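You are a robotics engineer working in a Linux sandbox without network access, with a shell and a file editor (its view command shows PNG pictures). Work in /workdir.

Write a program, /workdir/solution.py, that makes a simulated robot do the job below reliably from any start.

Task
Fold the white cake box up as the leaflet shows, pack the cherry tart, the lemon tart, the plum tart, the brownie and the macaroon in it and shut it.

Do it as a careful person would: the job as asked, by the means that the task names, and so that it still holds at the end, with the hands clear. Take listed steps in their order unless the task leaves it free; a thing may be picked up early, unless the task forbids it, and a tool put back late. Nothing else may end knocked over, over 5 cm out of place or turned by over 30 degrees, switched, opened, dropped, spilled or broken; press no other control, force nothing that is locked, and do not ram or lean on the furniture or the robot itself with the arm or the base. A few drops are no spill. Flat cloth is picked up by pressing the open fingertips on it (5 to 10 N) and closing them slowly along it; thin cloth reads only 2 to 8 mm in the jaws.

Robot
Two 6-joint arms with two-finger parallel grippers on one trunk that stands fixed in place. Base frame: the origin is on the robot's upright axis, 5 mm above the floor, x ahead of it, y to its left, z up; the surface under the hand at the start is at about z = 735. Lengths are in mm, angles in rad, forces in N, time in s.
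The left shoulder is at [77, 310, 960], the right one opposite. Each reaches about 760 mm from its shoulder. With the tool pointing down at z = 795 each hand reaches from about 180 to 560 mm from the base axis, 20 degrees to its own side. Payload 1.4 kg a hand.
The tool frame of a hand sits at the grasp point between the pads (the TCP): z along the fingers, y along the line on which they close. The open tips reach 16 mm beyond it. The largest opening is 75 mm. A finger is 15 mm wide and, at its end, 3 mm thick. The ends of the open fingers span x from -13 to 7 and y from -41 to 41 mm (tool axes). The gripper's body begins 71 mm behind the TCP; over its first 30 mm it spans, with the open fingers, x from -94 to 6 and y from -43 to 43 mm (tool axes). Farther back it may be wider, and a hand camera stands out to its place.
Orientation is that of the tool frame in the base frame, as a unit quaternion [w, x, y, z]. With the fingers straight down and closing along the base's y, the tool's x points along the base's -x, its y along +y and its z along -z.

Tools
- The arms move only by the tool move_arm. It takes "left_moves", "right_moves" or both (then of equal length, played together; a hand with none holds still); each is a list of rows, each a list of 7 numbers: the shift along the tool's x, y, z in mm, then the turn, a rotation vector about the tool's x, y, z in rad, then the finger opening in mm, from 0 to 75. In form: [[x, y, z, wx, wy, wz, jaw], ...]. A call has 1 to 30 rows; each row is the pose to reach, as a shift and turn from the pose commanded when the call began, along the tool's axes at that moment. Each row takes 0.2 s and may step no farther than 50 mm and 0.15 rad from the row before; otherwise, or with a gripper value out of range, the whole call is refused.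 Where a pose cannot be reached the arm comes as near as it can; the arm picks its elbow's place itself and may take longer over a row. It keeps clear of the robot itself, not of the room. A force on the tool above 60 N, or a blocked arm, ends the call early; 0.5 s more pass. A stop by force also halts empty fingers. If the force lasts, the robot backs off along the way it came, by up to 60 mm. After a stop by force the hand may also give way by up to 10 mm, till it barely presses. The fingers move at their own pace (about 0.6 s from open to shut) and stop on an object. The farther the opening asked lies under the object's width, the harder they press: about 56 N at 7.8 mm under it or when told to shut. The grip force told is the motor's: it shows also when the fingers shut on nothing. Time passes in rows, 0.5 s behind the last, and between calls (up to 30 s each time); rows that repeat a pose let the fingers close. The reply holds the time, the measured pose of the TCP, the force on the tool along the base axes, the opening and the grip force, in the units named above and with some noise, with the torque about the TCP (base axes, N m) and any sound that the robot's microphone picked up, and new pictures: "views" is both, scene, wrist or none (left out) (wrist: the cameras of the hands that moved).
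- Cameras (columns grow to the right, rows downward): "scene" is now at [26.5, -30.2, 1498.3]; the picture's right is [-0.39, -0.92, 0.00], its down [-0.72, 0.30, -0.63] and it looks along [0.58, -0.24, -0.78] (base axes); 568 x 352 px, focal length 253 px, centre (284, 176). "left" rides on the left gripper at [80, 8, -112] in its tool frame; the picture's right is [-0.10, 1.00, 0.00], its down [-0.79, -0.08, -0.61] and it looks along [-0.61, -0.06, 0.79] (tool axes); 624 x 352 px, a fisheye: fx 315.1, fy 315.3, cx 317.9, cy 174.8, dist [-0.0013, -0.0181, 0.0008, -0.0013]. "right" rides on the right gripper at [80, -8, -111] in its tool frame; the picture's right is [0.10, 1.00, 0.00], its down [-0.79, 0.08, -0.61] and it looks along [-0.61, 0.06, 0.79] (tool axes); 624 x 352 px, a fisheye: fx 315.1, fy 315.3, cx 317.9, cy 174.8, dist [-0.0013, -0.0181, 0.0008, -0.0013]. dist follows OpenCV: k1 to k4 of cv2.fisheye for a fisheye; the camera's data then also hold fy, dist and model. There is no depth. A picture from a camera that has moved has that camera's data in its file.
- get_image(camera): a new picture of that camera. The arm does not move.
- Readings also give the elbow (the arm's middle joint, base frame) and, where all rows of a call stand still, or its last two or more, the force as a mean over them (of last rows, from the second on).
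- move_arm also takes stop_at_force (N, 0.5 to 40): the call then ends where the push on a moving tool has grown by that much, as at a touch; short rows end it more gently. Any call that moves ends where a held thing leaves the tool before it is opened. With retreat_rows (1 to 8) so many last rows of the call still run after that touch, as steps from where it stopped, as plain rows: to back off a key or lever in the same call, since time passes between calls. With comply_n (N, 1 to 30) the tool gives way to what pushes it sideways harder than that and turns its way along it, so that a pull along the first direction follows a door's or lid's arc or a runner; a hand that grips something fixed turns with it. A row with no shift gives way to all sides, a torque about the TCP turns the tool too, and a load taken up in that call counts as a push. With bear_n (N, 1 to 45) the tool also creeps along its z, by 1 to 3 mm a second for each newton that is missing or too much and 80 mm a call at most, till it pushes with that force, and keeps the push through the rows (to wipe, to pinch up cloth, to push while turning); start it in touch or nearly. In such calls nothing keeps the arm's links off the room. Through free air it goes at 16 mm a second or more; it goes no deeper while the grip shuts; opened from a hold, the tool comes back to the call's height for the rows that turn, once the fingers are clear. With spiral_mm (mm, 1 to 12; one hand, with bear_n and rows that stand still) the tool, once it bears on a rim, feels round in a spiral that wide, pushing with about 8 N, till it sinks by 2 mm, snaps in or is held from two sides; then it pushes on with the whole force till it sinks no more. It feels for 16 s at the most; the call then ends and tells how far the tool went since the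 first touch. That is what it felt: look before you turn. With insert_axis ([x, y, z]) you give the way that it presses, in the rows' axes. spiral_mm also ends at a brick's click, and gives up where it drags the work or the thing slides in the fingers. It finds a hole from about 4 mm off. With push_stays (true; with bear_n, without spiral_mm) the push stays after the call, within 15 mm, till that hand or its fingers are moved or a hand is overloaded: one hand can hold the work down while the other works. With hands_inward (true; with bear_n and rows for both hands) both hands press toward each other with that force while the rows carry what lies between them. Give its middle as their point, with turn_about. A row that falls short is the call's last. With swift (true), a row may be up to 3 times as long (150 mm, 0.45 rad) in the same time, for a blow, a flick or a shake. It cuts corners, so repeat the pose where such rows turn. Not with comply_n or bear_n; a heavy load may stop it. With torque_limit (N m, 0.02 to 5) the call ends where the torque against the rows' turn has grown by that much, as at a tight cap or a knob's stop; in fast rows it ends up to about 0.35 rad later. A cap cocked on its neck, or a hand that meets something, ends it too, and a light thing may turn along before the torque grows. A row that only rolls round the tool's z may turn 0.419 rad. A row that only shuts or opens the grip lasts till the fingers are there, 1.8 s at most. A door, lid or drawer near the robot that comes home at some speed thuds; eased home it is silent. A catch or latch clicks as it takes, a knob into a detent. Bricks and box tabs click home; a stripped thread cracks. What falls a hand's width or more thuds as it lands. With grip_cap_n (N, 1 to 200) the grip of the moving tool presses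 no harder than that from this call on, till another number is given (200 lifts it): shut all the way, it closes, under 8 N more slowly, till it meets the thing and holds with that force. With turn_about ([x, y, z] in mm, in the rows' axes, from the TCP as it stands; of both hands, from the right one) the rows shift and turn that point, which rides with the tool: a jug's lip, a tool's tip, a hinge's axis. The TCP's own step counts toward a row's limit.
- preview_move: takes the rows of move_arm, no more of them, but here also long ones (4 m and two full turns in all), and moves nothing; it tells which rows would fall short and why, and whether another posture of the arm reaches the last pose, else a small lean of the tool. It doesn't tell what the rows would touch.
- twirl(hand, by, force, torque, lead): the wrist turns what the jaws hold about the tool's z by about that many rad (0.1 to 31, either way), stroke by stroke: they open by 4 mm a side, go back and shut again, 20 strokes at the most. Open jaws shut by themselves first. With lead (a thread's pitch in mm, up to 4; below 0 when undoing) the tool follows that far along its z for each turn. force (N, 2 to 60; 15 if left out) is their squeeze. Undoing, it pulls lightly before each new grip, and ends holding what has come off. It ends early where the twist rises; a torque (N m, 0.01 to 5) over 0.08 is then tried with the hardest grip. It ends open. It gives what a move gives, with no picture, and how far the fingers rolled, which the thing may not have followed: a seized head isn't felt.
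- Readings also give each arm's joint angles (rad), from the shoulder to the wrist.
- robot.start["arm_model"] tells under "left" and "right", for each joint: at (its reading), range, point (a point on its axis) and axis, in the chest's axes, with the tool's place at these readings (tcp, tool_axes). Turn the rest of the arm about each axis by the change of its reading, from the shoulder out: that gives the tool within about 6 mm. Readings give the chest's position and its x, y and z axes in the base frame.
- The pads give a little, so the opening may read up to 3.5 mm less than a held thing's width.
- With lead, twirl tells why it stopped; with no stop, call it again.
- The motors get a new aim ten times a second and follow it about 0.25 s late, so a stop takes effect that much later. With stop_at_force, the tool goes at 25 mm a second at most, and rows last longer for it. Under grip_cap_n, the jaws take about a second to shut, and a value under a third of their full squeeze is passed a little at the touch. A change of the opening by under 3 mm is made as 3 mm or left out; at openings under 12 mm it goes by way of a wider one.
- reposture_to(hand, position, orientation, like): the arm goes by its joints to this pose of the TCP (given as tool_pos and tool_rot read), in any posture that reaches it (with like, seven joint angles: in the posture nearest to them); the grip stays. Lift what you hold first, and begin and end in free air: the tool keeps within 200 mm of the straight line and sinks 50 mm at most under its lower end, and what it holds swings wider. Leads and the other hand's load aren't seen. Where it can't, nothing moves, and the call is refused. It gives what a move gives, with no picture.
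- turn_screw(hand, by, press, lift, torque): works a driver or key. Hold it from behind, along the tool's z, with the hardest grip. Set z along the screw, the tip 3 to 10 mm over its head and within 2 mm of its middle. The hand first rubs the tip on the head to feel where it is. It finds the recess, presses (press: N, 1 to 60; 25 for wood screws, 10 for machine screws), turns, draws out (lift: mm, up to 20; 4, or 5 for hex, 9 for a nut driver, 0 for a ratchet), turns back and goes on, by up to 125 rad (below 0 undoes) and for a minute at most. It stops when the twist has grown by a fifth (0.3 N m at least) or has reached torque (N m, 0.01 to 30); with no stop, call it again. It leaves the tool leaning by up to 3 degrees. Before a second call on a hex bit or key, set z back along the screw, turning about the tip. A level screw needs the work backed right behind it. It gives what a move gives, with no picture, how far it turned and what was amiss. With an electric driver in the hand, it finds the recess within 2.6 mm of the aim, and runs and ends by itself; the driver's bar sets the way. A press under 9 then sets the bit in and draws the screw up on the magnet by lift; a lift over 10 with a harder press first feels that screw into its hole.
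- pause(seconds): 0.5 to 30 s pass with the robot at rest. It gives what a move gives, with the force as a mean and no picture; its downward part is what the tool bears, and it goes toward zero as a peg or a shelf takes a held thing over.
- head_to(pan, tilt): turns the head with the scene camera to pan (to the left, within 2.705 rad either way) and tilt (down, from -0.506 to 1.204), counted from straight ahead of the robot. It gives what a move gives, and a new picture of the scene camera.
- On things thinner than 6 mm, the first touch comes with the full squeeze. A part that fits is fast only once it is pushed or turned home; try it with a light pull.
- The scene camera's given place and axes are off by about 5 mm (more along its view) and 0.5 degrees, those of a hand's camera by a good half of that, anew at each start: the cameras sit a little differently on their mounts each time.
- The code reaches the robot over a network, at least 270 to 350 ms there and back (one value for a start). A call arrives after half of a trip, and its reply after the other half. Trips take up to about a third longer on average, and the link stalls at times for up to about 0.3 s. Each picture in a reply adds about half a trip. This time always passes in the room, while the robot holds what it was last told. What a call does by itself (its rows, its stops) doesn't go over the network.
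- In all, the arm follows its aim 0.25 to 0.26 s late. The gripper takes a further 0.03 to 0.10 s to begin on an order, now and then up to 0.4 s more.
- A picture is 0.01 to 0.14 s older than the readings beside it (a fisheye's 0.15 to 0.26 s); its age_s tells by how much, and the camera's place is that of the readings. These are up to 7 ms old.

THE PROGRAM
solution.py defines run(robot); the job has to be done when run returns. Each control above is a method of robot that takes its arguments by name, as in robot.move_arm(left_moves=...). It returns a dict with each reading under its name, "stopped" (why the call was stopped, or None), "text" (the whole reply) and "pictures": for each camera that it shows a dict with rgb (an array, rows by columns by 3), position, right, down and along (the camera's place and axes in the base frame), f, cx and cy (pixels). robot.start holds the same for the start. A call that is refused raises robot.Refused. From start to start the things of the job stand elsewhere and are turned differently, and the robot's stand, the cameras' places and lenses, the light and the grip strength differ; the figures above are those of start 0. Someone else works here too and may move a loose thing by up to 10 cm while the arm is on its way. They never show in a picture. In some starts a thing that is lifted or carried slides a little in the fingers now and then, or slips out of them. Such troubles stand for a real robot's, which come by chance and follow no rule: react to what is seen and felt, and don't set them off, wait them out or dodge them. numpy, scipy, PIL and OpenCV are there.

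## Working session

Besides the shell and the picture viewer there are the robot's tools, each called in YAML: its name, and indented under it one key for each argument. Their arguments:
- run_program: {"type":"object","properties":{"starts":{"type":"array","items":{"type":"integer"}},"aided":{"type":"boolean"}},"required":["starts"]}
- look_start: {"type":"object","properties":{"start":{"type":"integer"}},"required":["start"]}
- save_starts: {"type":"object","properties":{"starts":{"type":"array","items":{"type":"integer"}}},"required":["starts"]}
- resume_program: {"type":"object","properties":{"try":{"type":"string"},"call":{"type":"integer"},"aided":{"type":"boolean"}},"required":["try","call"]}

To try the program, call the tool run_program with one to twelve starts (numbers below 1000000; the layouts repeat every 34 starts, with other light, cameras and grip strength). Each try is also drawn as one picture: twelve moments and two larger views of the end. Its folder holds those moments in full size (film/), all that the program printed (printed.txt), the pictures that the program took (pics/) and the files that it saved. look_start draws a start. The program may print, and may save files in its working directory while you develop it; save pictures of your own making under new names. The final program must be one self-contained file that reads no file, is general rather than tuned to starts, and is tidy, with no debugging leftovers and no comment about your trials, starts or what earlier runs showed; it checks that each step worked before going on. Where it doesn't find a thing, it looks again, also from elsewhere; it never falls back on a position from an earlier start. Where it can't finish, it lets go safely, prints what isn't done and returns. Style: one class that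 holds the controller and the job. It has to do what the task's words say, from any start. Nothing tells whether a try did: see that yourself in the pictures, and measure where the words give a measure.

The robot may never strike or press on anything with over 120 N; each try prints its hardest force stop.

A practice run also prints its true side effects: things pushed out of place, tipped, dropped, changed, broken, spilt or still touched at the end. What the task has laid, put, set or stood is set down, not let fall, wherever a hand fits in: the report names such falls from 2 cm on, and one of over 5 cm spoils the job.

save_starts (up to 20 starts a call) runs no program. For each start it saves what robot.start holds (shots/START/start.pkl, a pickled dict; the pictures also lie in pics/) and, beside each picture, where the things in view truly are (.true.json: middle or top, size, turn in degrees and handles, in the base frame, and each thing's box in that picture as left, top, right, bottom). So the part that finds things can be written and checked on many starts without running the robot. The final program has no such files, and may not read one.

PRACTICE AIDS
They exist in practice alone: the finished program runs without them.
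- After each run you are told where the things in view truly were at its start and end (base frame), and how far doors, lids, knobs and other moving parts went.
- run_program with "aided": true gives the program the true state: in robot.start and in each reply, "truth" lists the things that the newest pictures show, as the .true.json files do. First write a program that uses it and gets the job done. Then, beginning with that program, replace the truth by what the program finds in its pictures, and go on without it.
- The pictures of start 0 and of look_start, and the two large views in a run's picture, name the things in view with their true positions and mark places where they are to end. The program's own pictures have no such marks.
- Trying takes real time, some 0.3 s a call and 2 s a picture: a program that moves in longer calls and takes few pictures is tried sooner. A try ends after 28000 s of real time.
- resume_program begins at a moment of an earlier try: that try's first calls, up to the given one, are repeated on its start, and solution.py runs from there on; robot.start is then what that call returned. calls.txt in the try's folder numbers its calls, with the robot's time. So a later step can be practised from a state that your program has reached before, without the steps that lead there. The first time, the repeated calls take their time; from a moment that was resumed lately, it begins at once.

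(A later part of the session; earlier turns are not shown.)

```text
truly, at the start (base frame, mm): white cake box middle [507.0, -183.0, 744.0], turned -161.0 degrees; cherry tart middle [500.0, 230.0, 765.0], turned 52.0 degrees; white cake box inside top [508.0, -185.0, 745.0], turned -161.0 degrees; lemon tart middle [450.0, 168.0, 765.0], turned 89.0 degrees; plum tart middle [400.0, 106.0, 765.0], turned 126.0 degrees; brownie middle [420.0, 249.0, 766.0], turned 60.0 degrees; macaroon middle [363.0, 179.0, 767.0], turned 52.0 degrees; white cake box right front ear middle [361.0, -117.0, 744.0], turned to 0.0 degrees (shut 90.0, open 0.0); white cake box inner wall middle [458.0, -37.0, 744.0], turned to 0.0 degrees (shut 90.0, open 0.0); white cake box wall top middle [465.0, -59.0, 744.0], turned to -0.0 degrees (shut 90.0, open 0.0); white cake box right side middle [396.0, -220.0, 744.0], turned to 0.0 degrees (shut 90.0, open 0.0); white cake box front wall middle [473.0, -82.0, 744.0], turned to -0.0 degrees (shut 90.0, open 0.0); cooling board middle [421.0, 191.0, 748.0], turned 142.0 degrees; white cake box right back ear middle [430.0, -321.0, 744.0], turned to 0.0 degrees (shut 90.0, open 0.0); white cake box left front ear middle [583.0, -43.0, 744.0], turned to 0.0 degrees (shut 90.0, open 0.0); white cake box back wall middle [541.0, -285.0, 744.0], turned to -0.0 degrees (shut 90.0, open 0.0)
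truly, at the end (base frame, mm): white cake box middle [424.0, -82.0, 744.0], turned -177.0 degrees; white cake box inside top [424.0, -84.0, 745.0], turned -177.0 degrees; white cake box right back ear middle [355.0, -170.0, 764.0], turned to 89.5 degrees (shut 90.0, open 0.0); cooling board middle [421.0, 191.0, 748.0], turned 142.0 degrees; white cake box back wall middle [429.0, -169.0, 764.0], turned to 89.2 degrees (shut 90.0, open 0.0)
truly, parts that move: white cake box right front ear turns from 90 (shut) to 0 (open) degrees: 0 at the start, -18.8 to 150.6 on the way, 89.5 at the end; white cake box inner wall turns from 90 (shut) to 0 (open) degrees: 0 at the start, -1.1 to 108.9 on the way, 88.4 at the end; white cake box wall top turns from 90 (shut) to 0 (open) degrees: -0 at the start, -0 to 125.4 on the way, 90.6 at the end; white cake box right side turns from 90 (shut) to 0 (open) degrees: 0 at the start, 0 to 142.7 on the way, 89.6 at the end; white cake box front wall turns from 90 (shut) to 0 (open) degrees: -0 at the start, -0.1 to 91.4 on the way, 89.3 at the end; white cake box right back ear turns from 90 (shut) to 0 (open) degrees: 0 at the start, -18.7 to 172 on the way, 89.5 at the end; white cake box left front ear turns from 90 (shut) to 0 (open) degrees: 0 at the start, -21.6 to 146.7 on the way, 89.5 at the end; white cake box back wall turns from 90 (shut) to 0 (open) degrees: -0 at the start, -0.1 to 90.8 on the way, 89.2 at the end
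The box is folded, packed and shut.

start 138: the program ran to its end; ended at 1201 s after 290 calls; force stops 0; side effects: lemon tart broken; picture: runs/168_start138/film.png
truly, at the start (base frame, mm): white cake box middle [365.0, -83.0, 747.0], turned -158.0 degrees; cherry tart middle [521.0, 304.0, 768.0], turned 77.0 degrees; white cake box inside top [366.0, -84.0, 748.0], turned -158.0 degrees; lemon tart middle [503.0, 226.0, 768.0], turned 114.0 degrees; plum tart middle [484.0, 148.0, 768.0], turned 151.0 degrees; brownie middle [440.0, 286.0, 769.0], turned 85.0 degrees; macaroon middle [419.0, 199.0, 770.0], turned 77.0 degrees; white cake box right front ear middle [216.0, -26.0, 747.0], turned to 0.0 degrees (shut 90.0, open 0.0); white cake box right side middle [257.0, -127.0, 747.0], turned to 0.0 degrees (shut 90.0, open 0.0); white cake box front wall middle [325.0, 17.0, 747.0], turned to -0.0 degrees (shut 90.0, open 0.0); white cake box wall top middle [316.0, 39.0, 747.0], turned to -0.0 degrees (shut 90.0, open 0.0); white cake box inner wall middle [307.0, 60.0, 747.0], turned to 0.0 degrees (shut 90.0, open 0.0); white cake box right back ear middle [297.0, -225.0, 747.0], turned to 0.0 degrees (shut 90.0, open 0.0); white cake box back wall middle [406.0, -182.0, 747.0], turned to -0.0 degrees (shut 90.0, open 0.0); white cake box left front ear middle [433.0, 62.0, 747.0], turned to 0.0 degrees (shut 90.0, open 0.0); white cake box left side middle [474.0, -39.0, 747.0], turned to 0.0 degrees (shut 90.0, open 0.0)
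truly, at the end (base frame, mm): white cake box middle [421.0, -83.0, 747.0], turned -175.0 degrees; white cake box inside top [421.0, -85.0, 748.0], turned -175.0 degrees; white cake box right back ear middle [354.0, -172.0, 767.0], turned to 89.4 degrees (shut 90.0, open 0.0); cooling board middle [466.0, 234.0, 751.0], turned 167.0 degrees; white cake box back wall middle [428.0, -170.0, 768.0], turned to 88.2 degrees (shut 90.0, open 0.0)
truly, parts that move: white cake box right front ear turns from 90 (shut) to 0 (open) degrees: 0 at the start, -10.4 to 146.4 on the way, 89.5 at the end; white cake box right side turns from 90 (shut) to 0 (open) degrees: 0 at the start, 0 to 139.3 on the way, 89.8 at the end; white cake box front wall turns from 90 (shut) to 0 (open) degrees: -0 at the start, -0.1 to 90.8 on the way, 89.3 at the end; white cake box wall top turns from 90 (shut) to 0 (open) degrees: -0 at the start, -0 to 124.6 on the way, 91.1 at the end; white cake box inner wall turns from 90 (shut) to 0 (open) degrees: 0 at the start, -1.2 to 109.2 on the way, 87.9 at the end; white cake box right back ear turns from 90 (shut) to 0 (open) degrees: 0 at the start, -10.4 to 168.2 on the way, 89.4 at the end; white cake box back wall turns from 90 (shut) to 0 (open) degrees: -0 at the start, -0.2 to 90.7 on the way, 88.2 at the end; white cake box left front ear turns from 90 (shut) to 0 (open) degrees: 0 at the start, -27.8 to 145.1 on the way, 89.5 at the end
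The box is folded, packed and shut.
```

```bash
cd /workdir/dev; W=150 N=10 ./sm.sh 168; python3 gq.py 168
```

```text
== 168_start105: slides 5
206 !! heard: click, click squeeze_home
206 FAIL the left arm cannot reach a pose ['double_wall:1561', 'squeeze_home:1528', 'move:463', 'aims:442']
404 FAIL the box does not look as it should ['shut:2207', 'bring_down:2190', 'see:2336', 'see:910']
418 FAIL the box does not look as it should ['shut:2207', 'bring_down:2190', 'see:2336', 'see:910']
424 !! heard: thud look_again
424 FAIL a fingertip has no room to draw a thing nearer ['make_room:2350', 'make_room:1807', 'drag:2354', 'drag:1768', 'draw_box:1749', 'draw:1719']
428 FAIL the arms do not reach ['make_room:2350', 'make_room:1812']
429 END t 1706 cpu 356
Not done: shut the lid.
== 168_start121: slides 6
 48 !! stopped in row 29 (right hand): the arm was blocked (hand on something outs prise
 48 FAIL a move ended early (stopped in row 29 (right hand): the arm was blocked (hand on something outside); the comma ['<lambda>:2225', 'fold_flap:1
198 !! heard: click, click squeeze_home
403 END t 1568 cpu 151
The box is folded, packed and shut.
== 168_start122: slides 2
126 !! right hand out of reach, approached as far as the arm can: row 13 (row 13: the arm would meet the other arm; short by 8.0 mm and 0.052 rad) tip
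138 !! right hand out of reach, approached as far as the arm can: row 13 (row 13: the arm would meet the other arm; short by 8.0 mm and 0.052 rad) tip
192 !! heard: click, click squeeze_home
351 END t 1394 cpu 85
The box is folded, packed and shut.
== 168_start130: slides 3
156 !! heard: click, click squeeze_home
266 FAIL the back wall did not come up ['raise_back:1612']
368 END t 1414 cpu 131
The box is folded, packed and shut.
== 168_start131: slides 2
135 !! heard: click, click squeeze_home
273 END t 1146 cpu 104
The box is folded, packed and shut.
== 168_start132: slides 5
180 !! heard: click, click squeeze_home
364 END t 1517 cpu 170
The box is folded, packed and shut.
== 168_start133: slides 5
140 !! stopped in row 13 (left hand): the force on the tool passed its limit at 75 roll_down
140 FAIL a move ended early (stopped in row 13 (left hand): the force on the tool passed its limit at 75 N (the reading ['double_wall:1560', 'roll_dow
166 !! heard: click, click squeeze_home
323 END t 1301 cpu 159
The box is folded, packed and shut.
== 168_start134: slides 2
127 !! stopped in row 15 (left hand): the force on the tool passed its limit at 60 level_inner_wall
127 FAIL a move ended early (stopped in row 15 (left hand): the force on the tool passed its limit at 60 N (the reading ['double_wall:1560', 'roll_dow
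154 FAIL the inner wall does not roll over ['double_wall:1560', 'roll_down:1491']
174 FAIL the inner wall does not roll over ['double_wall:1560', 'roll_down:1491']
193 FAIL the inner wall does not roll over ['double_wall:1560', 'roll_down:1491']
201 END t 937 cpu 119
Not done: roll the inner wall over and lock its tabs, fold the right wing in, fold the left wing in,
== 168_start135: slides 5
 12 !! stopped in row 18 (right hand): the force on the tool passed its limit at 6 draw
 12 FAIL a move ended early (stopped in row 18 (right hand): the force on the tool passed its limit at 60 N (the readin ['draw_board:2357', 'draw_boar
191 FAIL the left arm cannot reach a pose ['double_wall:1561', 'squeeze_home:1512', 'move:463', 'aims:442']
209 FAIL the left arm cannot reach a pose ['double_wall:1560', 'roll_down:1484', 'move:463', 'aims:442']
236 FAIL the inner wall does not roll over ['double_wall:1560', 'roll_down:1491']
260 FAIL the inner wall does not roll over ['double_wall:1560', 'roll_down:1491']
268 END t 1155 cpu 160
Not done: roll the inner wall over and lock its tabs, fold the right wing in, fold the left wing in,
== 168_start136: slides 5
137 !! stopped in row 15 (left hand): the force on the tool passed its limit at 60 level_inner_wall
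137 FAIL a move ended early (stopped in row 15 (left hand): the force on the tool passed its limit at 60 N (the reading ['double_wall:1560', 'roll_dow
160 !! heard: click, click squeeze_home
260 FAIL the lemon tart is not where it was ['pack:2076', 'find_near:2371', 'find_near:1918']
277 FAIL the plum tart is not where it was ['pack:2076', 'find_near:2371', 'find_near:1918']
338 FAIL the left arm cannot reach a pose ['shut:2207', 'bring_down:2192', 'press_lid:2173', 'move:463', 'aims:442']
344 END t 1391 cpu 1011
The box is folded, packed and shut.
== 168_start137: slides 3
138 !! heard: click, click squeeze_home
289 END t 1172 cpu 108
The box is folded, packed and shut.
== 168_start138: slides 4
136 !! heard: click, click squeeze_home
290 END t 1200 cpu 140
The box is folded, packed and shut.
168_105 c39.8/3.0 l38.8/5.3 p41.1/2.7 b33.2/3.7 m39.4/1.7
168_121 c39.5/3.1 l39.3/2.9 p41.6/2.5 b30.7/5.6 m39.8/2.0
168_122 c37.7/3.6 l37.4/4.4 p38.9/2.0 b36.6/2.4 m41.1/1.9
168_130 c34.7/4.2 l34.7/3.8 p35.9/3.0 b36.7/2.2 m40.6/2.5
168_131 c43.6/3.2 l43.2/3.8 p43.6/3.3 b34.0/4.5 m40.3/1.8
168_132 c35.6/2.2 l35.1/1.6 p35.9/1.3 b32.7/2.8 m39.7/2.0
168_133 c37.8/2.8 l39.5/2.3 p37.5/2.0 b33.0/3.8 m39.8/1.6
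168_136 c39.1/4.0 l38.9/4.7 p39.8/3.3 b33.3/1.7 m40.0/3.1
168_137 c39.8/3.1 l39.8/2.9 p39.2/4.7 b37.2/1.4 m39.8/2.1
168_138 c42.5/1.6 l34.4/6.5 p42.5/1.5 b36.6/2.0 m40.9/2.2
```

```bash
cd /workdir/dev; cat p6_pack.py
```

```text
    # ------------------------------------------------------------------ finding the pastries

    def learn_white(self, view):
        """Notes the colour in which a camera shows the empty floor of the box."""
        floor = apply(self.box(), self.skin['floor'])[None, :, :2]
        rgb, shown = self.from_above(view, floor, self.x[2] + CARD)
        if shown.mean() > .3:
            self.white.setdefault(view[0], np.median(rgb[shown], 0))

    @staticmethod
    def mottling(brightness):
        """From 0 where a close picture is as smooth as the board to 1 where it is as mottled as the macaroon."""
        grain = np.abs(cv2.GaussianBlur(brightness, (0, 0), 1.3) - cv2.GaussianBlur(brightness, (0, 0), 2.6))
        grain = cv2.medianBlur(np.clip(4000 * grain, 0, 255).astype(np.uint8), 15)
        return np.interp(cv2.erode(grain, cv2.getStructuringElement(cv2.MORPH_ELLIPSE, (15, 15))), (28, 45), (0, 1))

    def looks(self, view, kind):
        """For each pixel its colour, and how much that is like a pastry's: from -1 to 1, and 0 where it is hidden."""
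        name, picture, _, mask = view
        red, green, blue = np.log((cv2.GaussianBlur(picture['rgb'].astype(np.float32), (0, 0), .7) + 8) / (self.white[name] + 8)).T
        colour = np.array([red - green, green - blue, (red + green + blue) / 3]).T
        odds = {each: (1 + (((colour - mean) / spread) ** 2).sum(2) / 12) ** -7.5 / np.prod(spread)
                for each, (mean, spread) in COLOURS.items()}
        own = odds[kind] + sum(odds[each] for each in IN_GLARE.get(kind, ())) / 2
        if kind == 'macaroon' and name != 'scene':
            own = own + self.mottling(colour[..., 2]) * (odds['board'] + odds['crust'])
        likeness = (2 * own / (sum(odds.values()) + .02) - 1) * (1 - mask)
        return np.dstack([colour, np.pad(likeness[1:-1, 1:-1], 1)]).astype(np.float32)

    def spot(self, view, kind, places):
        """How well a pastry shows at the best of the places (x, y, z, yaw), and that place made exact."""
        looks, camera = self.looks(view, kind), self.camera(*view[:2])

        def pixels(points):
            return project(view[1], apply(inverse(camera), points))

        def merits(spots, near):
            face = PASTRIES[kind].face @ about(UP, near[3]).T
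            rim = face[ConvexHull(pixels(near[:3] + face), qhull_options='QJ').vertices]
            rim, middle = finer([*rim, rim[0]], 32 // len(rim) or 1)[1:], (rim.max(0) + rim.min(0)) / 2
            rings = np.array([sample(looks, pixels(spots[:, None] + middle + scale * (rim - middle)))
                              for scale in (.35, .7, .86, .95, 1.05, 1.14, 1.3, 1.6)])
            patch = (rings[:4, ..., 3] - rings[4:, ..., 3]).mean((0, 2)) / 2
            edge = np.linalg.norm((rings[3] - rings[4]) * [2, 2, 1, 0], axis=2)
            return patch * (.6 + .8 * (edge / (edge + .5)).mean(1))

        likeness = sample(cv2.blur(looks[..., 3], (5, 5)), pixels(places[None, :, :3] + PASTRIES[kind].face.mean(0)))[0]
        places = places[np.argsort(-likeness)[:1500]]
        best = places[merits(places[:, :3], np.median(places[:30], 0)).argmax()]
        axes = np.array([[1, 0, 0], [0, 1, 0], 3 * unit(best[:3] + 15 * UP - camera[:3, 3]) * (view[0] != 'scene')])
        level, shifts = best[2], np.array(list(product((0, -1, 1, -2, 2), repeat=3))) @ axes
        for size in (3, 1.5, 1.5, .7):
            spots, trials = best[:3] + size * shifts, []
            for turn in range(-4, 5) if kind == 'brownie' else [0]:
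                near = best + [0, 0, 0, 3.5 * size * turn]
                merit = merits(spots, near) - ((spots[:, 2] - level) / 30) ** 2
                trials.append((merit.max(), np.r_[spots[merit.argmax()], near[3]]))
            merit, best = max(trials, key=lambda trial: trial[0])
        return merit, best

    def contents(self):
        """Points all over the pastries that are in the box."""
        return apply(self.box(), np.vstack([np.zeros((0, 3)), *self.packed.values()]))

    @staticmethod
    def pastry_points(kind, place):
        return apply(pose(about(UP, place[3]), place[:3]), filled(PASTRIES[kind].body))

    def in_box(self, places):
        return np.all(np.abs((places[..., :2] - self.x[:2]) @ self.box()[:2, :2]) < PANELS['floor'][3][1], -1)

    def stowed(self, kind, place):
        """Whether a pastry lies where the lid's wings and flap will pass it. At the last try anywhere in the box has to do."""
        points = apply(inverse(self.box()), self.pastry_points(kind, place))
        return inside(UNDER_LID, points).all() or self.failures == TRIES - 1 and self.in_box(place)

    def note_pastry(self, kind, place):
        self.loose.pop(kind, None)
        if self.stowed(kind, place):
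            self.packed[kind] = apply(inverse(self.box()), self.pastry_points(kind, place))
        else:
            self.loose[kind] = place

    def find_pastries(self, view):
        """Looks all over the table for the pastries that are not yet known to be in the box."""
        level = self.x[2] + np.where(self.in_box(GRID), CARD, BOARD * self.board)
        places, self.loose = np.dstack([GRID, level, 0 * level])[::2, ::2][self.table[::2, ::2] > 0], {}
        for kind in PASTRIES:
            if kind not in self.packed:
                taken = np.vstack([self.contents(), *(self.pastry_points(*item) for item in self.loose.items())])
                merit, place = self.spot(view, kind, places[cdist(places[:, :2], taken[::3, :2]).min(1, initial=99) > 12])
                if merit > .17:
                    self.note_pastry(kind, place)

    def find_near(self, hand, reply, kind, place):
        """Finds a pastry exactly in a hand's picture, close to where it should be."""
        places = np.array([[dx, dy, 0, 0] for dx, dy in product(range(-36, 37, 4), repeat=2)]) + place
        merit, found = self.spot(self.views({hand: reply['pictures'][hand]})[0], kind, places)
        if merit < .19 or np.linalg.norm(found[:2] - place[:2]) > 25:
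            raise Trouble(f'the {kind} is not where it was')
        self.note_pastry(kind, found)

    # ------------------------------------------------------------------ packing

    @staticmethod
    def gripping(grasp, height, jaw):
        R = about(UP, grasp.heading) @ about([0, 1, 0], -grasp.pitch) @ np.diag([-1., 1, -1])
        point = np.add(grasp[:3], [*polar(-grasp.short, grasp.heading), grasp.waist + grasp.pitch / 12 + height])
        return Way(pose(R, point) @ pose(p=5 * UP - TIP), float(jaw))

    def carrying(self, start, end, jaw):
        """Waypoints that take a held pastry up from one grasp and across to above another."""
        return [self.gripping(Grasp(*grasp)._replace(z=self.x[2] + CARRY), 0, jaw) for grasp in np.linspace(start, end, 7)]

    @staticmethod
    def grasps(hand, place, step, manner):
        """Grasps at a place (x, y, z, yaw), a step apart in heading; those that point away from the shoulder first."""
        out = place[:3] - SHOULDER[hand]
        natural = np.degrees(np.arctan2(out[1], out[0]))
        turns = np.arange(-180, 180, step) + (place[3] - natural) % step
        return [Grasp(*place[:3], natural + turn, *manner) for turn in sorted(turns, key=abs) if abs(turn) < 110]

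    def grasp_room(self, hand, grasp, jaw, points, table):
        """The room for a hand at a pastry. Little has to do, and at a pinch the hand may graze what lies about."""
        ways = [self.gripping(grasp, height, jaw) for height in (0, 25, 55)]
        least = min(apply(ways[0].pose, np.vstack(BODY))[:, 2].min() - table, *(self.ease(hand, way) for way in ways))
        for way in ways:
            if least > -5:
                least = min(least, self.clearance(hand, way, points, PARKED[OTHER[hand]]))
        return 1 + (3.5 if least > 0 else .2) * least

    def berth(self, hand, kind):
        """The next free place in the box: the corners, from the one farthest from the hand's shoulder, then the middle."""
        berths = apply(self.box(), np.insert(np.multiply(BERTHS, (.9 if kind == 'brownie' else 1., 1)), 2, CARD, 1))
        berths[:4] = berths[np.argsort(-np.linalg.norm(berths[:4] - SHOULDER[hand], axis=1))]
        return berths[cdist(berths[:, :2], self.contents()[:, :2]).min(1, initial=27).argmax()]

    def pack_stances(self, kind, hands=HANDS, shift=np.zeros(3)):
        """The hand, its grasp of a pastry where that lies, and its grasp where it sets it down in the box.

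        The shift tells how far from where the head saw them the things round the pastry lie for the hand.
        A hand that leans far sees the pastry badly, so that counts as too little room if moving the box could spare it.
        """
        if kind not in self.loose or self.stowed(kind, self.loose[kind]):
            return AMPLE, None
        place, width, chosen, upright = self.loose[kind], PASTRIES[kind].width, {}, []
        board = np.insert(GRID[self.board & (np.linalg.norm(GRID + shift[:2] - place[:2], axis=2) > 60)][::5], 2, self.x[2] + BOARD, 1)
        points = np.vstack([self.scenery['standing'], self.box_points(), self.contents(), board,
                            *(self.pastry_points(*item) for item in self.loose.items() if item[0] != kind)])
        points = points[points[:, 2] > self.x[2] + 6]

        def room(option):
            hand, (pitch, short) = option
            manner = pitch, short, PASTRIES[kind].waist
            least, start = self.roomiest(self.grasps(hand, place, 90 if kind == 'brownie' else 15, manner),
                                         lambda grasp: self.grasp_room(hand, grasp, width + 24, points + shift, self.x[2] + shift[2]))
            if least < 0:
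                return least

            def end_room(end):
                own = self.grasp_room(hand, end, width + 12, points, self.x[2])
                return own if own < 0 else min(own, 3.5 * self.room(hand, self.carrying(start, end, width), points))

            own, end = self.roomiest(self.grasps(hand, np.r_[self.berth(hand, kind), 0], 15, (min(pitch, 48), *manner[1:])), end_room)
            chosen[option] = (hand, start, end)
            upright.append(pitch < 50 and least > 3 * ENOUGH)
            return min(least, own, ENOUGH - 1 if pitch > 50 and any(upright) else own)

        hands = sorted(hands, key=lambda hand: np.linalg.norm(place[:3] - SHOULDER[hand]))
        least, option = self.roomiest([*product(hands, product((25, 35, 15, 44, 5), [0])),
                                       *product(hands, [(52, 0), (59, 0), (59, 6), (59, 11)])], room)
        return least, chosen.get(option)

    def set_jaws(self, hand, jaw, rows):
        """Moves the jaws with a light grip while the arm stands still."""
        way = self.goal[hand] = self.goal[hand]._replace(jaw=float(jaw))
        if self.call('move_arm', grip_cap_n=2.5, **{hand + '_moves': [[0.] * 6 + [way.jaw]] * rows})['stopped']:
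            self.note_halt(HANDS)
            self.move(**{hand: [way]})

    def holds(self, hand, force=.6):
        return self.reading[hand + '_gripper_width'] > 18 and self.reading[hand + '_grasp_force'] > force

    def close_on(self, hand, kind, way):
        """Brings the open jaws exactly to a waypoint round a pastry, and shuts them till they just hold it.

        Jaws that shut in one go overshoot, so they close on a brittle pastry step by step. As they make
        no small moves, each step goes by way of a wider opening.
        """
        aim = way.pose
        for _ in range(3):
            self.move(**{hand: [way._replace(pose=aim)]}, speed=80, hold=1)
            error = gap(self.tool(hand), way.pose)[:3]
            if np.linalg.norm(error) < 1.6:
                break
            aim = pose(p=np.clip(.8 * error, -4, 4)) @ aim
            if self.solve(hand, aim) is None:
                break
        if PASTRIES[kind].brittle:
            for jaw in PASTRIES[kind].width - np.arange(-.5, 9, .4):
                self.set_jaws(hand, jaw + 4.5, 2)
                self.set_jaws(hand, jaw, 4)
                if self.holds(hand, 1.5):
                    break
        else:
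            self.set_jaws(hand, TIGHTEST, 9)
        if not self.holds(hand):
            raise Trouble(f'the jaws did not close on the {kind}')

    def take(self, kind):
        """Looks at a pastry with one hand, from ever closer, and grips it. Returns the hand and the grasps, as pack_stances does."""
        hands, seen = HANDS, self.loose[kind][:3].copy()
        for looks in range(6):
            room, choice = self.pack_stances(kind, hands, self.loose[kind][:3] - seen)
            if room < 0 or choice is None:
                raise Trouble(f'no hand gets at the {kind}')
            hand, start, _ = choice
            at = partial(self.gripping, start, jaw=PASTRIES[kind].width + 24)
            hands, above = [hand], at(max(30 if looks else 50, start.pitch))
            off = np.linalg.norm(gap(self.goal[hand].pose, above.pose) * [1, 1, 1, 40, 40, 40])
            if looks > 1 and off < 6 * looks:
                self.move(**{hand: [above]}, speed=80)
                self.close_on(hand, kind, at(0))
                return choice
            self.calibrate(hand)
            self.park(OTHER[hand])
            reply = self.move(**{hand: [above] if off < 45 else self.route(hand, above.pose, above.jaw)}, hold=2, views='wrist')
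            self.find_near(hand, reply, kind, np.r_[self.loose[kind][:2], seen[2], self.loose[kind][3]])
        raise Trouble(f'the {kind} keeps moving')

    def set_down(self, hand, kind, grasp):
        at, jaw = partial(self.gripping, grasp), self.goal[hand].jaw
        self.move(**{hand: [self.carrying(grasp, grasp, jaw)[0], at(10, jaw), at(-2, jaw)._replace(speed=25)]}, speed=80, hold=1)
        jaw = PASTRIES[kind].width + 12
        return self.move(**{hand: [at(0, jaw)] * 6 + [at(40, jaw), at(52, 70)]}, speed=80, hold=2, views='wrist')

    def pack(self, kind, _):
        """Takes a pastry from wherever it lies now and sets it down in the box."""
        self.park(*HANDS)
        reply = self.call('get_image', camera='scene')
        self.see(reply)
        self.find_pastries(self.views(reply['pictures'])[0])
        if kind in self.loose:
            hand, start, end = self.take(kind)
            berth, across = apply(inverse(self.box()), end[:3]), self.carrying(start, end, self.goal[hand].jaw)
            reply = self.move(**{hand: across}, speed=110, hold=2, views='both')
            if not self.holds(hand):
                raise Trouble(f'the {kind} slipped out of the jaws')
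            try:
                self.see(reply)
                if np.linalg.norm(apply(self.box(), berth) - end[:3]) > 25:
                    raise Trouble('the box has moved')
            except Trouble:
                self.move(**{hand: across[::-1]}, speed=110)
                self.set_down(hand, kind, start)
                raise
            end = Grasp(*apply(self.box(), berth), *end[3:])
            self.find_near(hand, self.set_down(hand, kind, end), kind, np.array(end[:4]))
        if kind not in self.packed:
            raise Trouble(f'the {kind} is not seen well inside the box')
```

```bash
cd /workdir/dev; cat gq.py; cat logs.py; grep -l broken ../runs/*/* 2>/dev/null | head; ls ../runs/168_start138; cat > c.py <<'E'
from logs import *
import sys
for name in ('168_start138','168_start130'):
    L=load(runs(name)[0]); print(name)
    for k,r,e in L:
        if e and 'tag' in e and any(w in e['tag'] for w in('pack','take','close_on','set_down')) and k=='move_arm' and 'park' not in e['tag']:
            h='left' if 'left_moves' in e['args'] else 'right'
            print(e['n'],e['tag'].split('/')[-1],h[0],len(e['args'][h+'_moves']),'jaw',round(e['args'][h+'_moves'][-1][6],1),'w',r[h+'_gripper_width'],'g',r[h+'_grasp_force'],'F',r[h+'_ft_force'],[(t['name'][:5],t['centre'],t['tilt']) for t in r.get('truth',[]) if t['name']==('lemon tart' if '138' in name else 'plum tart')] if 'views' in e['args'] else '')
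E
python3 c.py | awk '/168_/ || ($1>=222 && $1<=250) || ($1>=300 && $1<=316)'
```

```text
import sys,glob,re
rows={}
for pat in sys.argv[1:]:
  for d in sorted(glob.glob(f'/workdir/runs/{pat}_start*')):
    kind=None; out=[]
    for l in open(d+'/notes.txt'):
        m=re.search(r'PACK THE (\w+)',l)
        if m: kind=m[1][0].lower()
        m=re.search(r'grip (\d+) (\S+) (\S+) (\S+)$',l.strip())
        if m and kind: out.append(f'{kind}{m[3]}/{m[4]}')
    if out: print(d.split('/')[-1].replace('start',''),*out)
import sys,pickle,glob,copy; sys.path.insert(0,'/workdir'); sys.path.insert(0,'/workdir/dev')
import numpy as np, cv2
from PIL import Image
def load(run): return pickle.load(open(f'/workdir/runs/{run}/log.pkl','rb'))
def runs(pat): return sorted(p.split('/')[-2] for p in glob.glob(f'/workdir/runs/{pat}/log.pkl'))
def sheet(ims,cols,out='/tmp/a.png',k=1,labels=None):
    ims=[cv2.resize(np.ascontiguousarray(i if i.ndim==3 else np.dstack([i]*3)).astype(np.uint8),(int(ims[0].shape[1]*k),int(ims[0].shape[0]*k)),interpolation=cv2.INTER_AREA if k<=1 else cv2.INTER_CUBIC) for i in ims]
    for i,l in zip(ims,labels or []): cv2.putText(i,str(l),(3,14),0,.5,(255,255,0),1)
    while len(ims)%cols: ims.append(ims[0]*0)
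    Image.fromarray(np.vstack([np.hstack(ims[i:i+cols]) for i in range(0,len(ims),cols)])).save(out)
calls.txt
film
film.png
log.pkl
notes.txt
pics
printed.txt
solution.py
168_start138
222 pack l 29 jaw 32.0 w 42.5 g 1.8 F [-2.8, 2.9, 0.0] [('lemon', [503.0, 226.0, 768.0], 0)]
223 set_down l 9 jaw 32.0 w 42.5 g 2.0 F [6.4, -6.4, -0.3] 
224 set_down l 12 jaw 70.0 w 70.4 g 0.0 F [-2.6, 2.4, -1.1] [('lemon', [503.0, 226.0, 768.0], 0)]
228 take l 17 jaw 70.0 w 70.1 g 0.0 F [-3.9, 0.9, -0.1] [('lemon', [503.0, 226.0, 768.0], 0)]
229 take l 3 jaw 70.0 w 70.1 g 0.1 F [-4.3, 0.2, 0.1] [('lemon', [503.0, 226.0, 768.0], 0)]
230 take l 1 jaw 70.0 w 70.1 g 0.0 F [-0.3, 0.1, 1.1] 
231 close_on l 3 jaw 70.0 w 70.1 g 0.0 F [2.5, -0.1, 0.3] 
232 set_jaws l 9 jaw 32.0 w 34.4 g 6.5 F [2.1, 0.0, -0.2] 
233 pack l 23 jaw 32.0 w 35.0 g 7.4 F [-1.0, 1.4, -0.8] [('lemon', [466.0, -44.0, 820.0], 1)]
234 set_down l 9 jaw 32.0 w 35.0 g 6.8 F [3.0, -1.9, 3.4] 
235 set_down l 12 jaw 70.0 w 69.8 g 0.1 F [0.0, 0.4, 0.3] [('lemon', [466.0, -43.0, 759.0], 0)]
238 take l 17 jaw 70.0 w 69.8 g 0.0 F [2.3, -1.6, 0.7] [('lemon', [466.0, -43.0, 759.0], 0)]
239 take l 3 jaw 70.0 w 69.8 g 0.0 F [2.9, -0.7, -0.2] [('lemon', [466.0, -43.0, 759.0], 0)]
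240 take l 1 jaw 70.0 w 69.8 g 0.0 F [1.2, 0.0, 1.2] 
241 close_on l 3 jaw 70.0 w 69.8 g 0.0 F [1.1, -0.6, 1.0] 
242 set_jaws l 9 jaw 32.0 w 42.5 g 1.5 F [-0.3, 0.0, 0.7] 
243 pack l 23 jaw 32.0 w 42.5 g 1.6 F [-2.5, 3.5, -1.2] [('lemon', [466.0, -43.0, 759.0], 0)]
244 set_down l 9 jaw 32.0 w 42.5 g 1.6 F [-0.8, 0.6, 0.6] 
245 set_down l 12 jaw 70.0 w 70.4 g 0.0 F [1.1, -2.6, 0.3] [('lemon', [466.0, -43.0, 759.0], 0)]
248 take l 18 jaw 64.0 w 63.9 g 0.0 F [-1.8, 0.5, 1.0] [('lemon', [466.0, -43.0, 759.0], 0)]
249 take l 3 jaw 64.0 w 63.9 g 0.1 F [-1.2, -0.6, 0.9] [('lemon', [466.0, -43.0, 759.0], 0)]
250 take l 1 jaw 64.0 w 63.9 g 0.0 F [-6.1, -0.6, 1.2] 
168_start130
300 set_down l 12 jaw 70.0 w 69.8 g 0.1 F [4.5, -4.3, 0.3] [('plum ', [466.0, 252.0, 771.0], 0)]
304 take l 19 jaw 70.0 w 69.8 g 0.0 F [0.4, 0.5, -0.2] [('plum ', [466.0, 252.0, 771.0], 0)]
305 take l 3 jaw 70.0 w 69.8 g 0.1 F [-3.0, -0.3, -0.2] [('plum ', [466.0, 252.0, 771.0], 0)]
306 take l 1 jaw 70.0 w 69.8 g 0.0 F [-2.6, -0.7, 0.5] 
307 close_on l 3 jaw 70.0 w 69.8 g 0.0 F [0.5, -0.1, 0.8] 
308 close_on l 2 jaw 70.0 w 69.8 g 0.0 F [1.2, -1.0, -1.6] 
309 close_on l 2 jaw 70.0 w 69.8 g 0.1 F [-0.3, 0.0, -0.1] 
310 set_jaws l 9 jaw 32.0 w 34.7 g 3.8 F [1.5, -1.1, 0.6] 
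311 pack l 23 jaw 32.0 w 34.7 g 4.1 F [-0.1, 0.4, 0.2] [('plum ', [466.0, 252.0, 771.0], 0)]
312 set_down l 9 jaw 32.0 w 34.7 g 3.6 F [-3.5, 4.1, 2.6] 
313 set_down l 12 jaw 70.0 w 69.8 g 0.1 F [0.7, 0.5, -0.7] [('plum ', [466.0, 252.0, 771.0], 0)]
316 take l 18 jaw 70.0 w 69.8 g 0.1 F [-0.9, -0.5, -0.1] [('plum ', [466.0, 252.0, 771.0], 0)]
```

```bash
cd /workdir/dev; ls -t *.py old | head -70 | tr '\n' ' '; echo; python3 gq.py '1[0-6]?' | tail -70; ./nt.sh 168_130 300 330
```

```text
c.py lib.py p1_arm.py p4_fold.py tp.py p0_head.py t_x.py e_x.py e_part.py dbg.py p5_plan.py t_inner.py e_stub.py p3_survey.py e_ear2.py e_var.py p6_pack.py gq.py pl.py t_press.py e_flat.py e_dr.py sk.py t_.py e_mu.py t_find.py ed.py p7_shut.py p2_see.py ls2.py ls.py e_shut.py tk.py gs.py p8_job.py en.py t_tex.py t_col.py t_like.py t_near.py e_grip.py gv.py e_pr.py fl.py mv.py pr.py pt.py fake.py rl.py e_ear.py er.py gr.py t_far.py e_sq.py e_dent.py mac.py map.py e_l0.py e_l1.py truetip.py an8.py an7.py t_roll2.py t_roll.py st_first.py zoom.py t_first.py tr.py t_shut.py tab2.py 
134_17 c43.0/1.8 l41.6/2.1 p43.4/1.6 b36.8/1.7 m39.9/2.4
134_20 c44.6/2.3 l43.6/3.3 p44.9/1.9 b38.3/1.8 m40.6/2.4
134_21 c43.0/1.9 l42.8/1.6 p42.8/1.7 b32.8/1.9 m39.6/2.1
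134_22 c39.3/1.6 c40.7/1.9 l37.2/5.3 p39.9/1.6 b39.3/2.0 m40.3/2.6
134_24 c43.4/1.8 l41.4/2.5 l39.5/3.4 p43.1/2.3 b37.0/1.9 m38.9/2.4
134_25 c44.3/2.2 l43.5/2.3 p43.9/2.0 b39.1/1.7 m39.5/3.4
134_26 c41.9/2.1 l44.1/1.6 p40.0/3.7 b36.2/5.4 b34.9/1.7 m39.6/2.1
134_28 c39.4/1.8 c40.3/1.8 l40.9/1.6 l33.2/4.0 l40.0/5.8 l35.6/4.3 p43.1/1.6 b37.5/1.9 m39.7/2.2
134_34 c38.9/2.5
134_67 c40.1/2.6 c35.3/11.9 c38.2/3.0
134_75 c39.8/1.6 c40.2/1.9 c37.0/1.8
135_11 c39.7/2.5 l39.7/3.0 p41.2/2.6 b38.0/3.1 m37.4/3.8
135_18 c37.8/3.1 l36.7/4.4 p39.4/1.6 b37.1/1.9 m39.8/2.9
135_21 c41.6/3.2 l37.2/6.4 p41.4/3.1 b35.6/2.0 m39.0/2.5
135_28 c35.6/2.2 l34.7/2.5 l35.6/1.9 p33.8/3.6 b37.2/1.8 m40.3/1.7
135_34 c38.6/2.0 l37.7/2.5 p37.5/3.3 b34.0/3.5 m39.2/3.2
135_43 c39.8/2.1 l39.4/1.9 p37.4/3.0 b32.8/3.8 m40.2/1.8
135_48 c39.1/3.5 l38.4/5.3
135_57 c41.0/2.1 l41.5/2.4 p41.0/1.9 b35.5/1.7 b34.5/3.6 b34.8/3.1 m39.5/1.6
135_67 c41.4/1.8 l39.9/3.5 p39.7/2.9 b33.2/5.4 m39.5/2.2
135_75 c35.5/2.2 l33.1/3.7 p33.3/4.1 b35.7/3.2
148_100 c42.9/2.6 l43.3/1.7 p43.7/1.7 b35.5/2.2 m40.0/2.9
148_102 c40.6/1.9
148_103 c35.5/2.3 l37.8/1.3 p35.9/3.0 b29.6/1.9 m40.6/2.6
148_104 c36.1/2.5 l36.0/3.0 p37.1/2.9 b31.3/4.3 m40.6/2.0
148_106 c29.3/2.3 l31.4/5.3 p35.3/1.5 b33.1/6.3 m40.6/2.6
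148_109 c43.2/2.1 l34.9/5.2 p40.4/2.2 b36.3/3.4 m39.8/1.8
148_110 c40.0/1.8 l34.5/1.4 p38.5/2.0 b37.6/2.5 m39.3/3.7
148_111 c40.5/2.4 l33.5/5.1 p39.7/2.6 b23.5/4.9 m40.0/1.6
159_112 c39.7/2.6 l39.7/3.2 p39.5/2.0 b36.3/2.7 m40.6/2.3
159_113 c41.4/2.9 l41.0/2.7 p39.6/5.5 b35.6/6.2 m39.6/1.6
159_114 c39.0/4.6 l39.3/4.0 p38.2/6.3 b33.8/3.0 m38.5/1.9
159_115 c42.2/6.1 l42.2/5.9 p43.5/2.9 b37.0/2.1 m39.7/1.7
159_116 c43.4/1.8 l43.4/1.8 p43.4/1.4 b37.4/2.3 m40.3/1.8
159_117 c42.0/4.5 l42.8/2.8 p43.3/1.9 b28.3/1.7 m40.3/3.3
159_118 c39.3/5.3 l39.3/4.7 p39.9/3.8 b36.9/3.3 m39.0/1.6
159_119 c33.3/4.5 l33.3/4.4 p35.8/2.8 b32.8/3.5 m39.2/1.7
159_120 c43.4/1.9 l41.5/3.8 p41.9/3.5 b36.0/5.3 m40.0/2.5
159_122 c38.1/3.0 l38.9/2.6 p38.9/2.3 b36.6/2.3 m41.1/1.7
159_123 c43.5/2.5 l42.8/2.5 p43.5/2.3 b37.5/1.6 m39.5/2.0
164_108 c38.9/5.9 l38.9/5.1 p39.6/3.7 b36.0/2.2 m38.4/2.0
164_50 c35.9/1.7 c35.9/2.9 l35.1/3.7 p35.9/3.1 b33.7/2.7 m39.2/2.4
167_105 c39.1/3.2 l38.8/5.4 p41.3/2.4 b33.7/2.6 m39.4/2.4
167_108 c38.9/5.3 l40.1/3.7 p39.8/3.5 b33.8/3.7 m39.6/1.7
167_121 c39.5/3.1 l39.5/3.3 p39.5/3.7 b33.3/2.2 m39.0/1.7
167_124 c42.2/5.6 l42.2/5.6 p42.2/5.4 b37.9/4.6 m38.9/1.6
167_125 c39.6/2.5 l39.6/3.1 p39.4/2.8 b37.4/2.4 m40.1/6.4
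167_126 c40.6/5.3 l41.6/4.4 p43.6/2.1 b33.3/2.2 m39.9/2.6
167_128 c39.6/2.1 l39.5/2.0 p38.9/2.5 b33.5/2.2 m42.6/3.6
167_129 c37.8/2.9 l38.7/2.9 p37.7/3.2 b35.4/5.8 m39.8/2.0
167_26 c39.8/3.4 l39.8/4.2 p39.8/3.4 b33.3/2.4 m38.9/2.2
168_105 c39.8/3.0 l38.8/5.3 p41.1/2.7 b33.2/3.7 m39.4/1.7
168_121 c39.5/3.1 l39.3/2.9 p41.6/2.5 b30.7/5.6 m39.8/2.0
168_122 c37.7/3.6 l37.4/4.4 p38.9/2.0 b36.6/2.4 m41.1/1.9
168_130 c34.7/4.2 l34.7/3.8 p35.9/3.0 b36.7/2.2 m40.6/2.5
168_131 c43.6/3.2 l43.2/3.8 p43.6/3.3 b34.0/4.5 m40.3/1.8
168_132 c35.6/2.2 l35.1/1.6 p35.9/1.3 b32.7/2.8 m39.7/2.0
168_133 c37.8/2.8 l39.5/2.3 p37.5/2.0 b33.0/3.8 m39.8/1.6
168_136 c39.1/4.0 l38.9/4.7 p39.8/3.3 b33.3/1.7 m40.0/3.1
168_137 c39.8/3.1 l39.8/2.9 p39.2/4.7 b37.2/1.4 m39.8/2.1
168_138 c42.5/1.6 l34.4/6.5 p42.5/1.5 b36.6/2.0 m40.9/2.2
300 cherry tart in [470. -110.] err [-0. 1. -1. 0.] tilt 0
300 PACK THE LEMON TART (left (388 277 759 0 25 0 10) (463 -39 750 -60 25 0 10)) room 23 cpu 0
304 lemon tart at [383. 279.] err [-7. 3. 3. 0.] tilt 0
305 lemon tart at [384. 281.] err [-6. 5. 1. 0.] tilt 0
310 grip 4 32.0 34.7 3.8
311 see 0.73 ERR fearR 99/90
313 lemon tart in [464. -38.] err [-2. 6. 3. 0.] tilt 0
313 PACK THE PLUM TART (left (464 252 759 0 25 0 10) (373 -118 750 -90 25 0 10)) room 25 cpu 0
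316 plum tart at [465. 254.] err [-1. 2. -3. 0.] tilt 0
317 plum tart at [467. 256.] err [1. 4. -4. 0.] tilt 0
322 grip 4 32.0 35.9 3.0
323 see 0.87 ERR fearR 99/90
325 plum tart in [373. -119.] err [-0. -5. -5. 0.] tilt 0
325 PACK THE BROWNIE (left (324 218 759 -98 25 0 11) (372 -46 750 -45 25 0 11)) room 31 cpu 0
328 brownie at [323. 217.] err [-2. -1. -8. -2.] tilt 0
329 brownie at [323. 217.] err [-2. -1. -7. 1.] tilt 0
```

```bash
cd /workdir/dev; cat e_grip.py e_dent.py; cat gv.py | head -20; python3 c.py | awk '/168_130/{f=1} f && ($1>=317 && $1<=326)'; ls -d ../runs/* | sed 's/.*\///' | awk -F_ '{c[$1]++; l[$1]=$2} END{for(k in c) if(k+0>=128) print k":"c[k]":"l[k]}' | sort | tr '\n' ' '
```

```text
def jaws(s,h,seq,cap=2.5):
    s.goal[h]=s.goal[h]._replace(jaw=float(seq[-1]))
    r=s.call('move_arm',grip_cap_n=cap,**{h+'_moves':[[0.]*6+[float(j)] for j in seq]})
    return f"{r[h+'_gripper_width']:.0f}:{r[h+'_grasp_force']:.0f}"+'*'*bool(r['stopped'])
def exp(s):
    s.survey(); s.draw_board()
    s.berth=lambda hand: np.r_[400,60*(1 if hand=='left' else -1),s.x[2]+50]
    done=[]
    def set_jaws(h,jaw,rows):
        if kind in done: return
        done.append(kind); W=PASTRIES[kind].width; top=W+.5
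        out=[]
        for i in range(8):
            for j in np.arange(top,W-14,-.8):
                jaws(s,h,[j+4.5]*2); a=jaws(s,h,[j]*4)
                if s.reading[h+'_grasp_force']>.7: break
            top=j+.8
            out.append(a+'>'+jaws(s,h,[0])+'>'+jaws(s,h,[0]*5)); jaws(s,h,[W+6]*4)
        s.say('@',kind[:4],'A',*out); out=[]
        for i in range(8):
            jaws(s,h,[W+7]*4); seq=list(np.repeat(np.arange(W+3.9-i*.4,W-16,-3.1),3))
            out.append(jaws(s,h,seq))
        s.say('@',kind[:4],'B',*out); out=[]
        for i in range(3):
            jaws(s,h,[W+7]*4)
            out.append('>'.join(jaws(s,h,[j]) for j in np.arange(W+1-i,W-12,-3.1)))
        s.say('@',kind[:4],'C',*out); out=[]
    s.set_jaws=set_jaws; s.holds=lambda *a: True
    for kind in ('cherry tart','macaroon'):
        try:
            h,start,end=s.take(kind)
            s.set_down(h,kind,start)
        except Trouble as t: s.failed('x',t)
def exp(s):
    hand,start,end=s.take('brownie')
    at=partial(s.gripping,start)
    def say(t): s.say(t,s.reading[hand+'_gripper_width'],s.reading[hand+'_grasp_force'])
    say('take')
    for cap in (2.5,1,1.5,2.5,5,20,2.5):
        s.move(**{hand:[at(0,56)]},hold=5,grip=cap)
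        s.move(**{hand:[at(0,0)]},hold=4,grip=cap); say(f'cap {cap}')
        for i in range(3):
            s.move(**{hand:[at(0,0)]},hold=1); say('')
    r=s.move(**{hand:[at(0,56)]*6+[at(50,70)]},hold=2,views='wrist')
    s.say(s.truth['brownie'])
"""joint give at the end of level_on, by flap"""
import sys; sys.path.insert(0,'/workdir/dev')
from ov import *
for run in sys.argv[1:]:
    L=load(runs(run.replace('_','_start'))[0]); by={e['n']:(r,e) for _,r,e in L if e}; s,_,_=at(L,5); seen=set(); N=open('/workdir/runs/'+run.replace('_','_start')+'/notes.txt').read().split('\n')
    for i,l in enumerate(N):
        if ' level ' in l and 'bend' in N[i+1]:
            name=N[i+1].split()[2]
            if name in seen: continue
            seen.add(name); n=int(l.split()[0]); r,e=by[n]; h='right' if 'right_moves' in e['args'] else 'left'; aim=by[n+1][1]['pre']['aim'][h]; q=np.delete(r[h+'_joint angles'],2)
            print(run,name,l.split()[3],(100*(aim-q)).round().astype(int),round(np.linalg.norm(s.forward(h,aim)[0][:3,3]-r[h+'_tool_pos'])),round(r[h+'_ft_force'][2]))
128:12:start9 129:1:start36 130:1:start1 131:12:start8 132:1:start11 133:3:start41 134:12:start75 135:12:start75 136:4:start67 137:3:start67 138:1:start50 139:1:start50 140:1:start50 141:1:start50 142:1:start50 143:8:start50 144:1:start50 145:1:start26 146:1:start26 147:3:start67 148:12:start111 149:1:start110 150:1:start105 151:1:start108 152:1:start100 153:1:start105 154:1:start108 155:2:start50 156:1:start50 157:1:start50 158:1:start50 159:12:start123 160:1:start119 161:1:start105 162:5:start122 163:3:start50 164:4:start50 165:1:start122 166:1:start122 167:12:start26 168:12:start138 
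```

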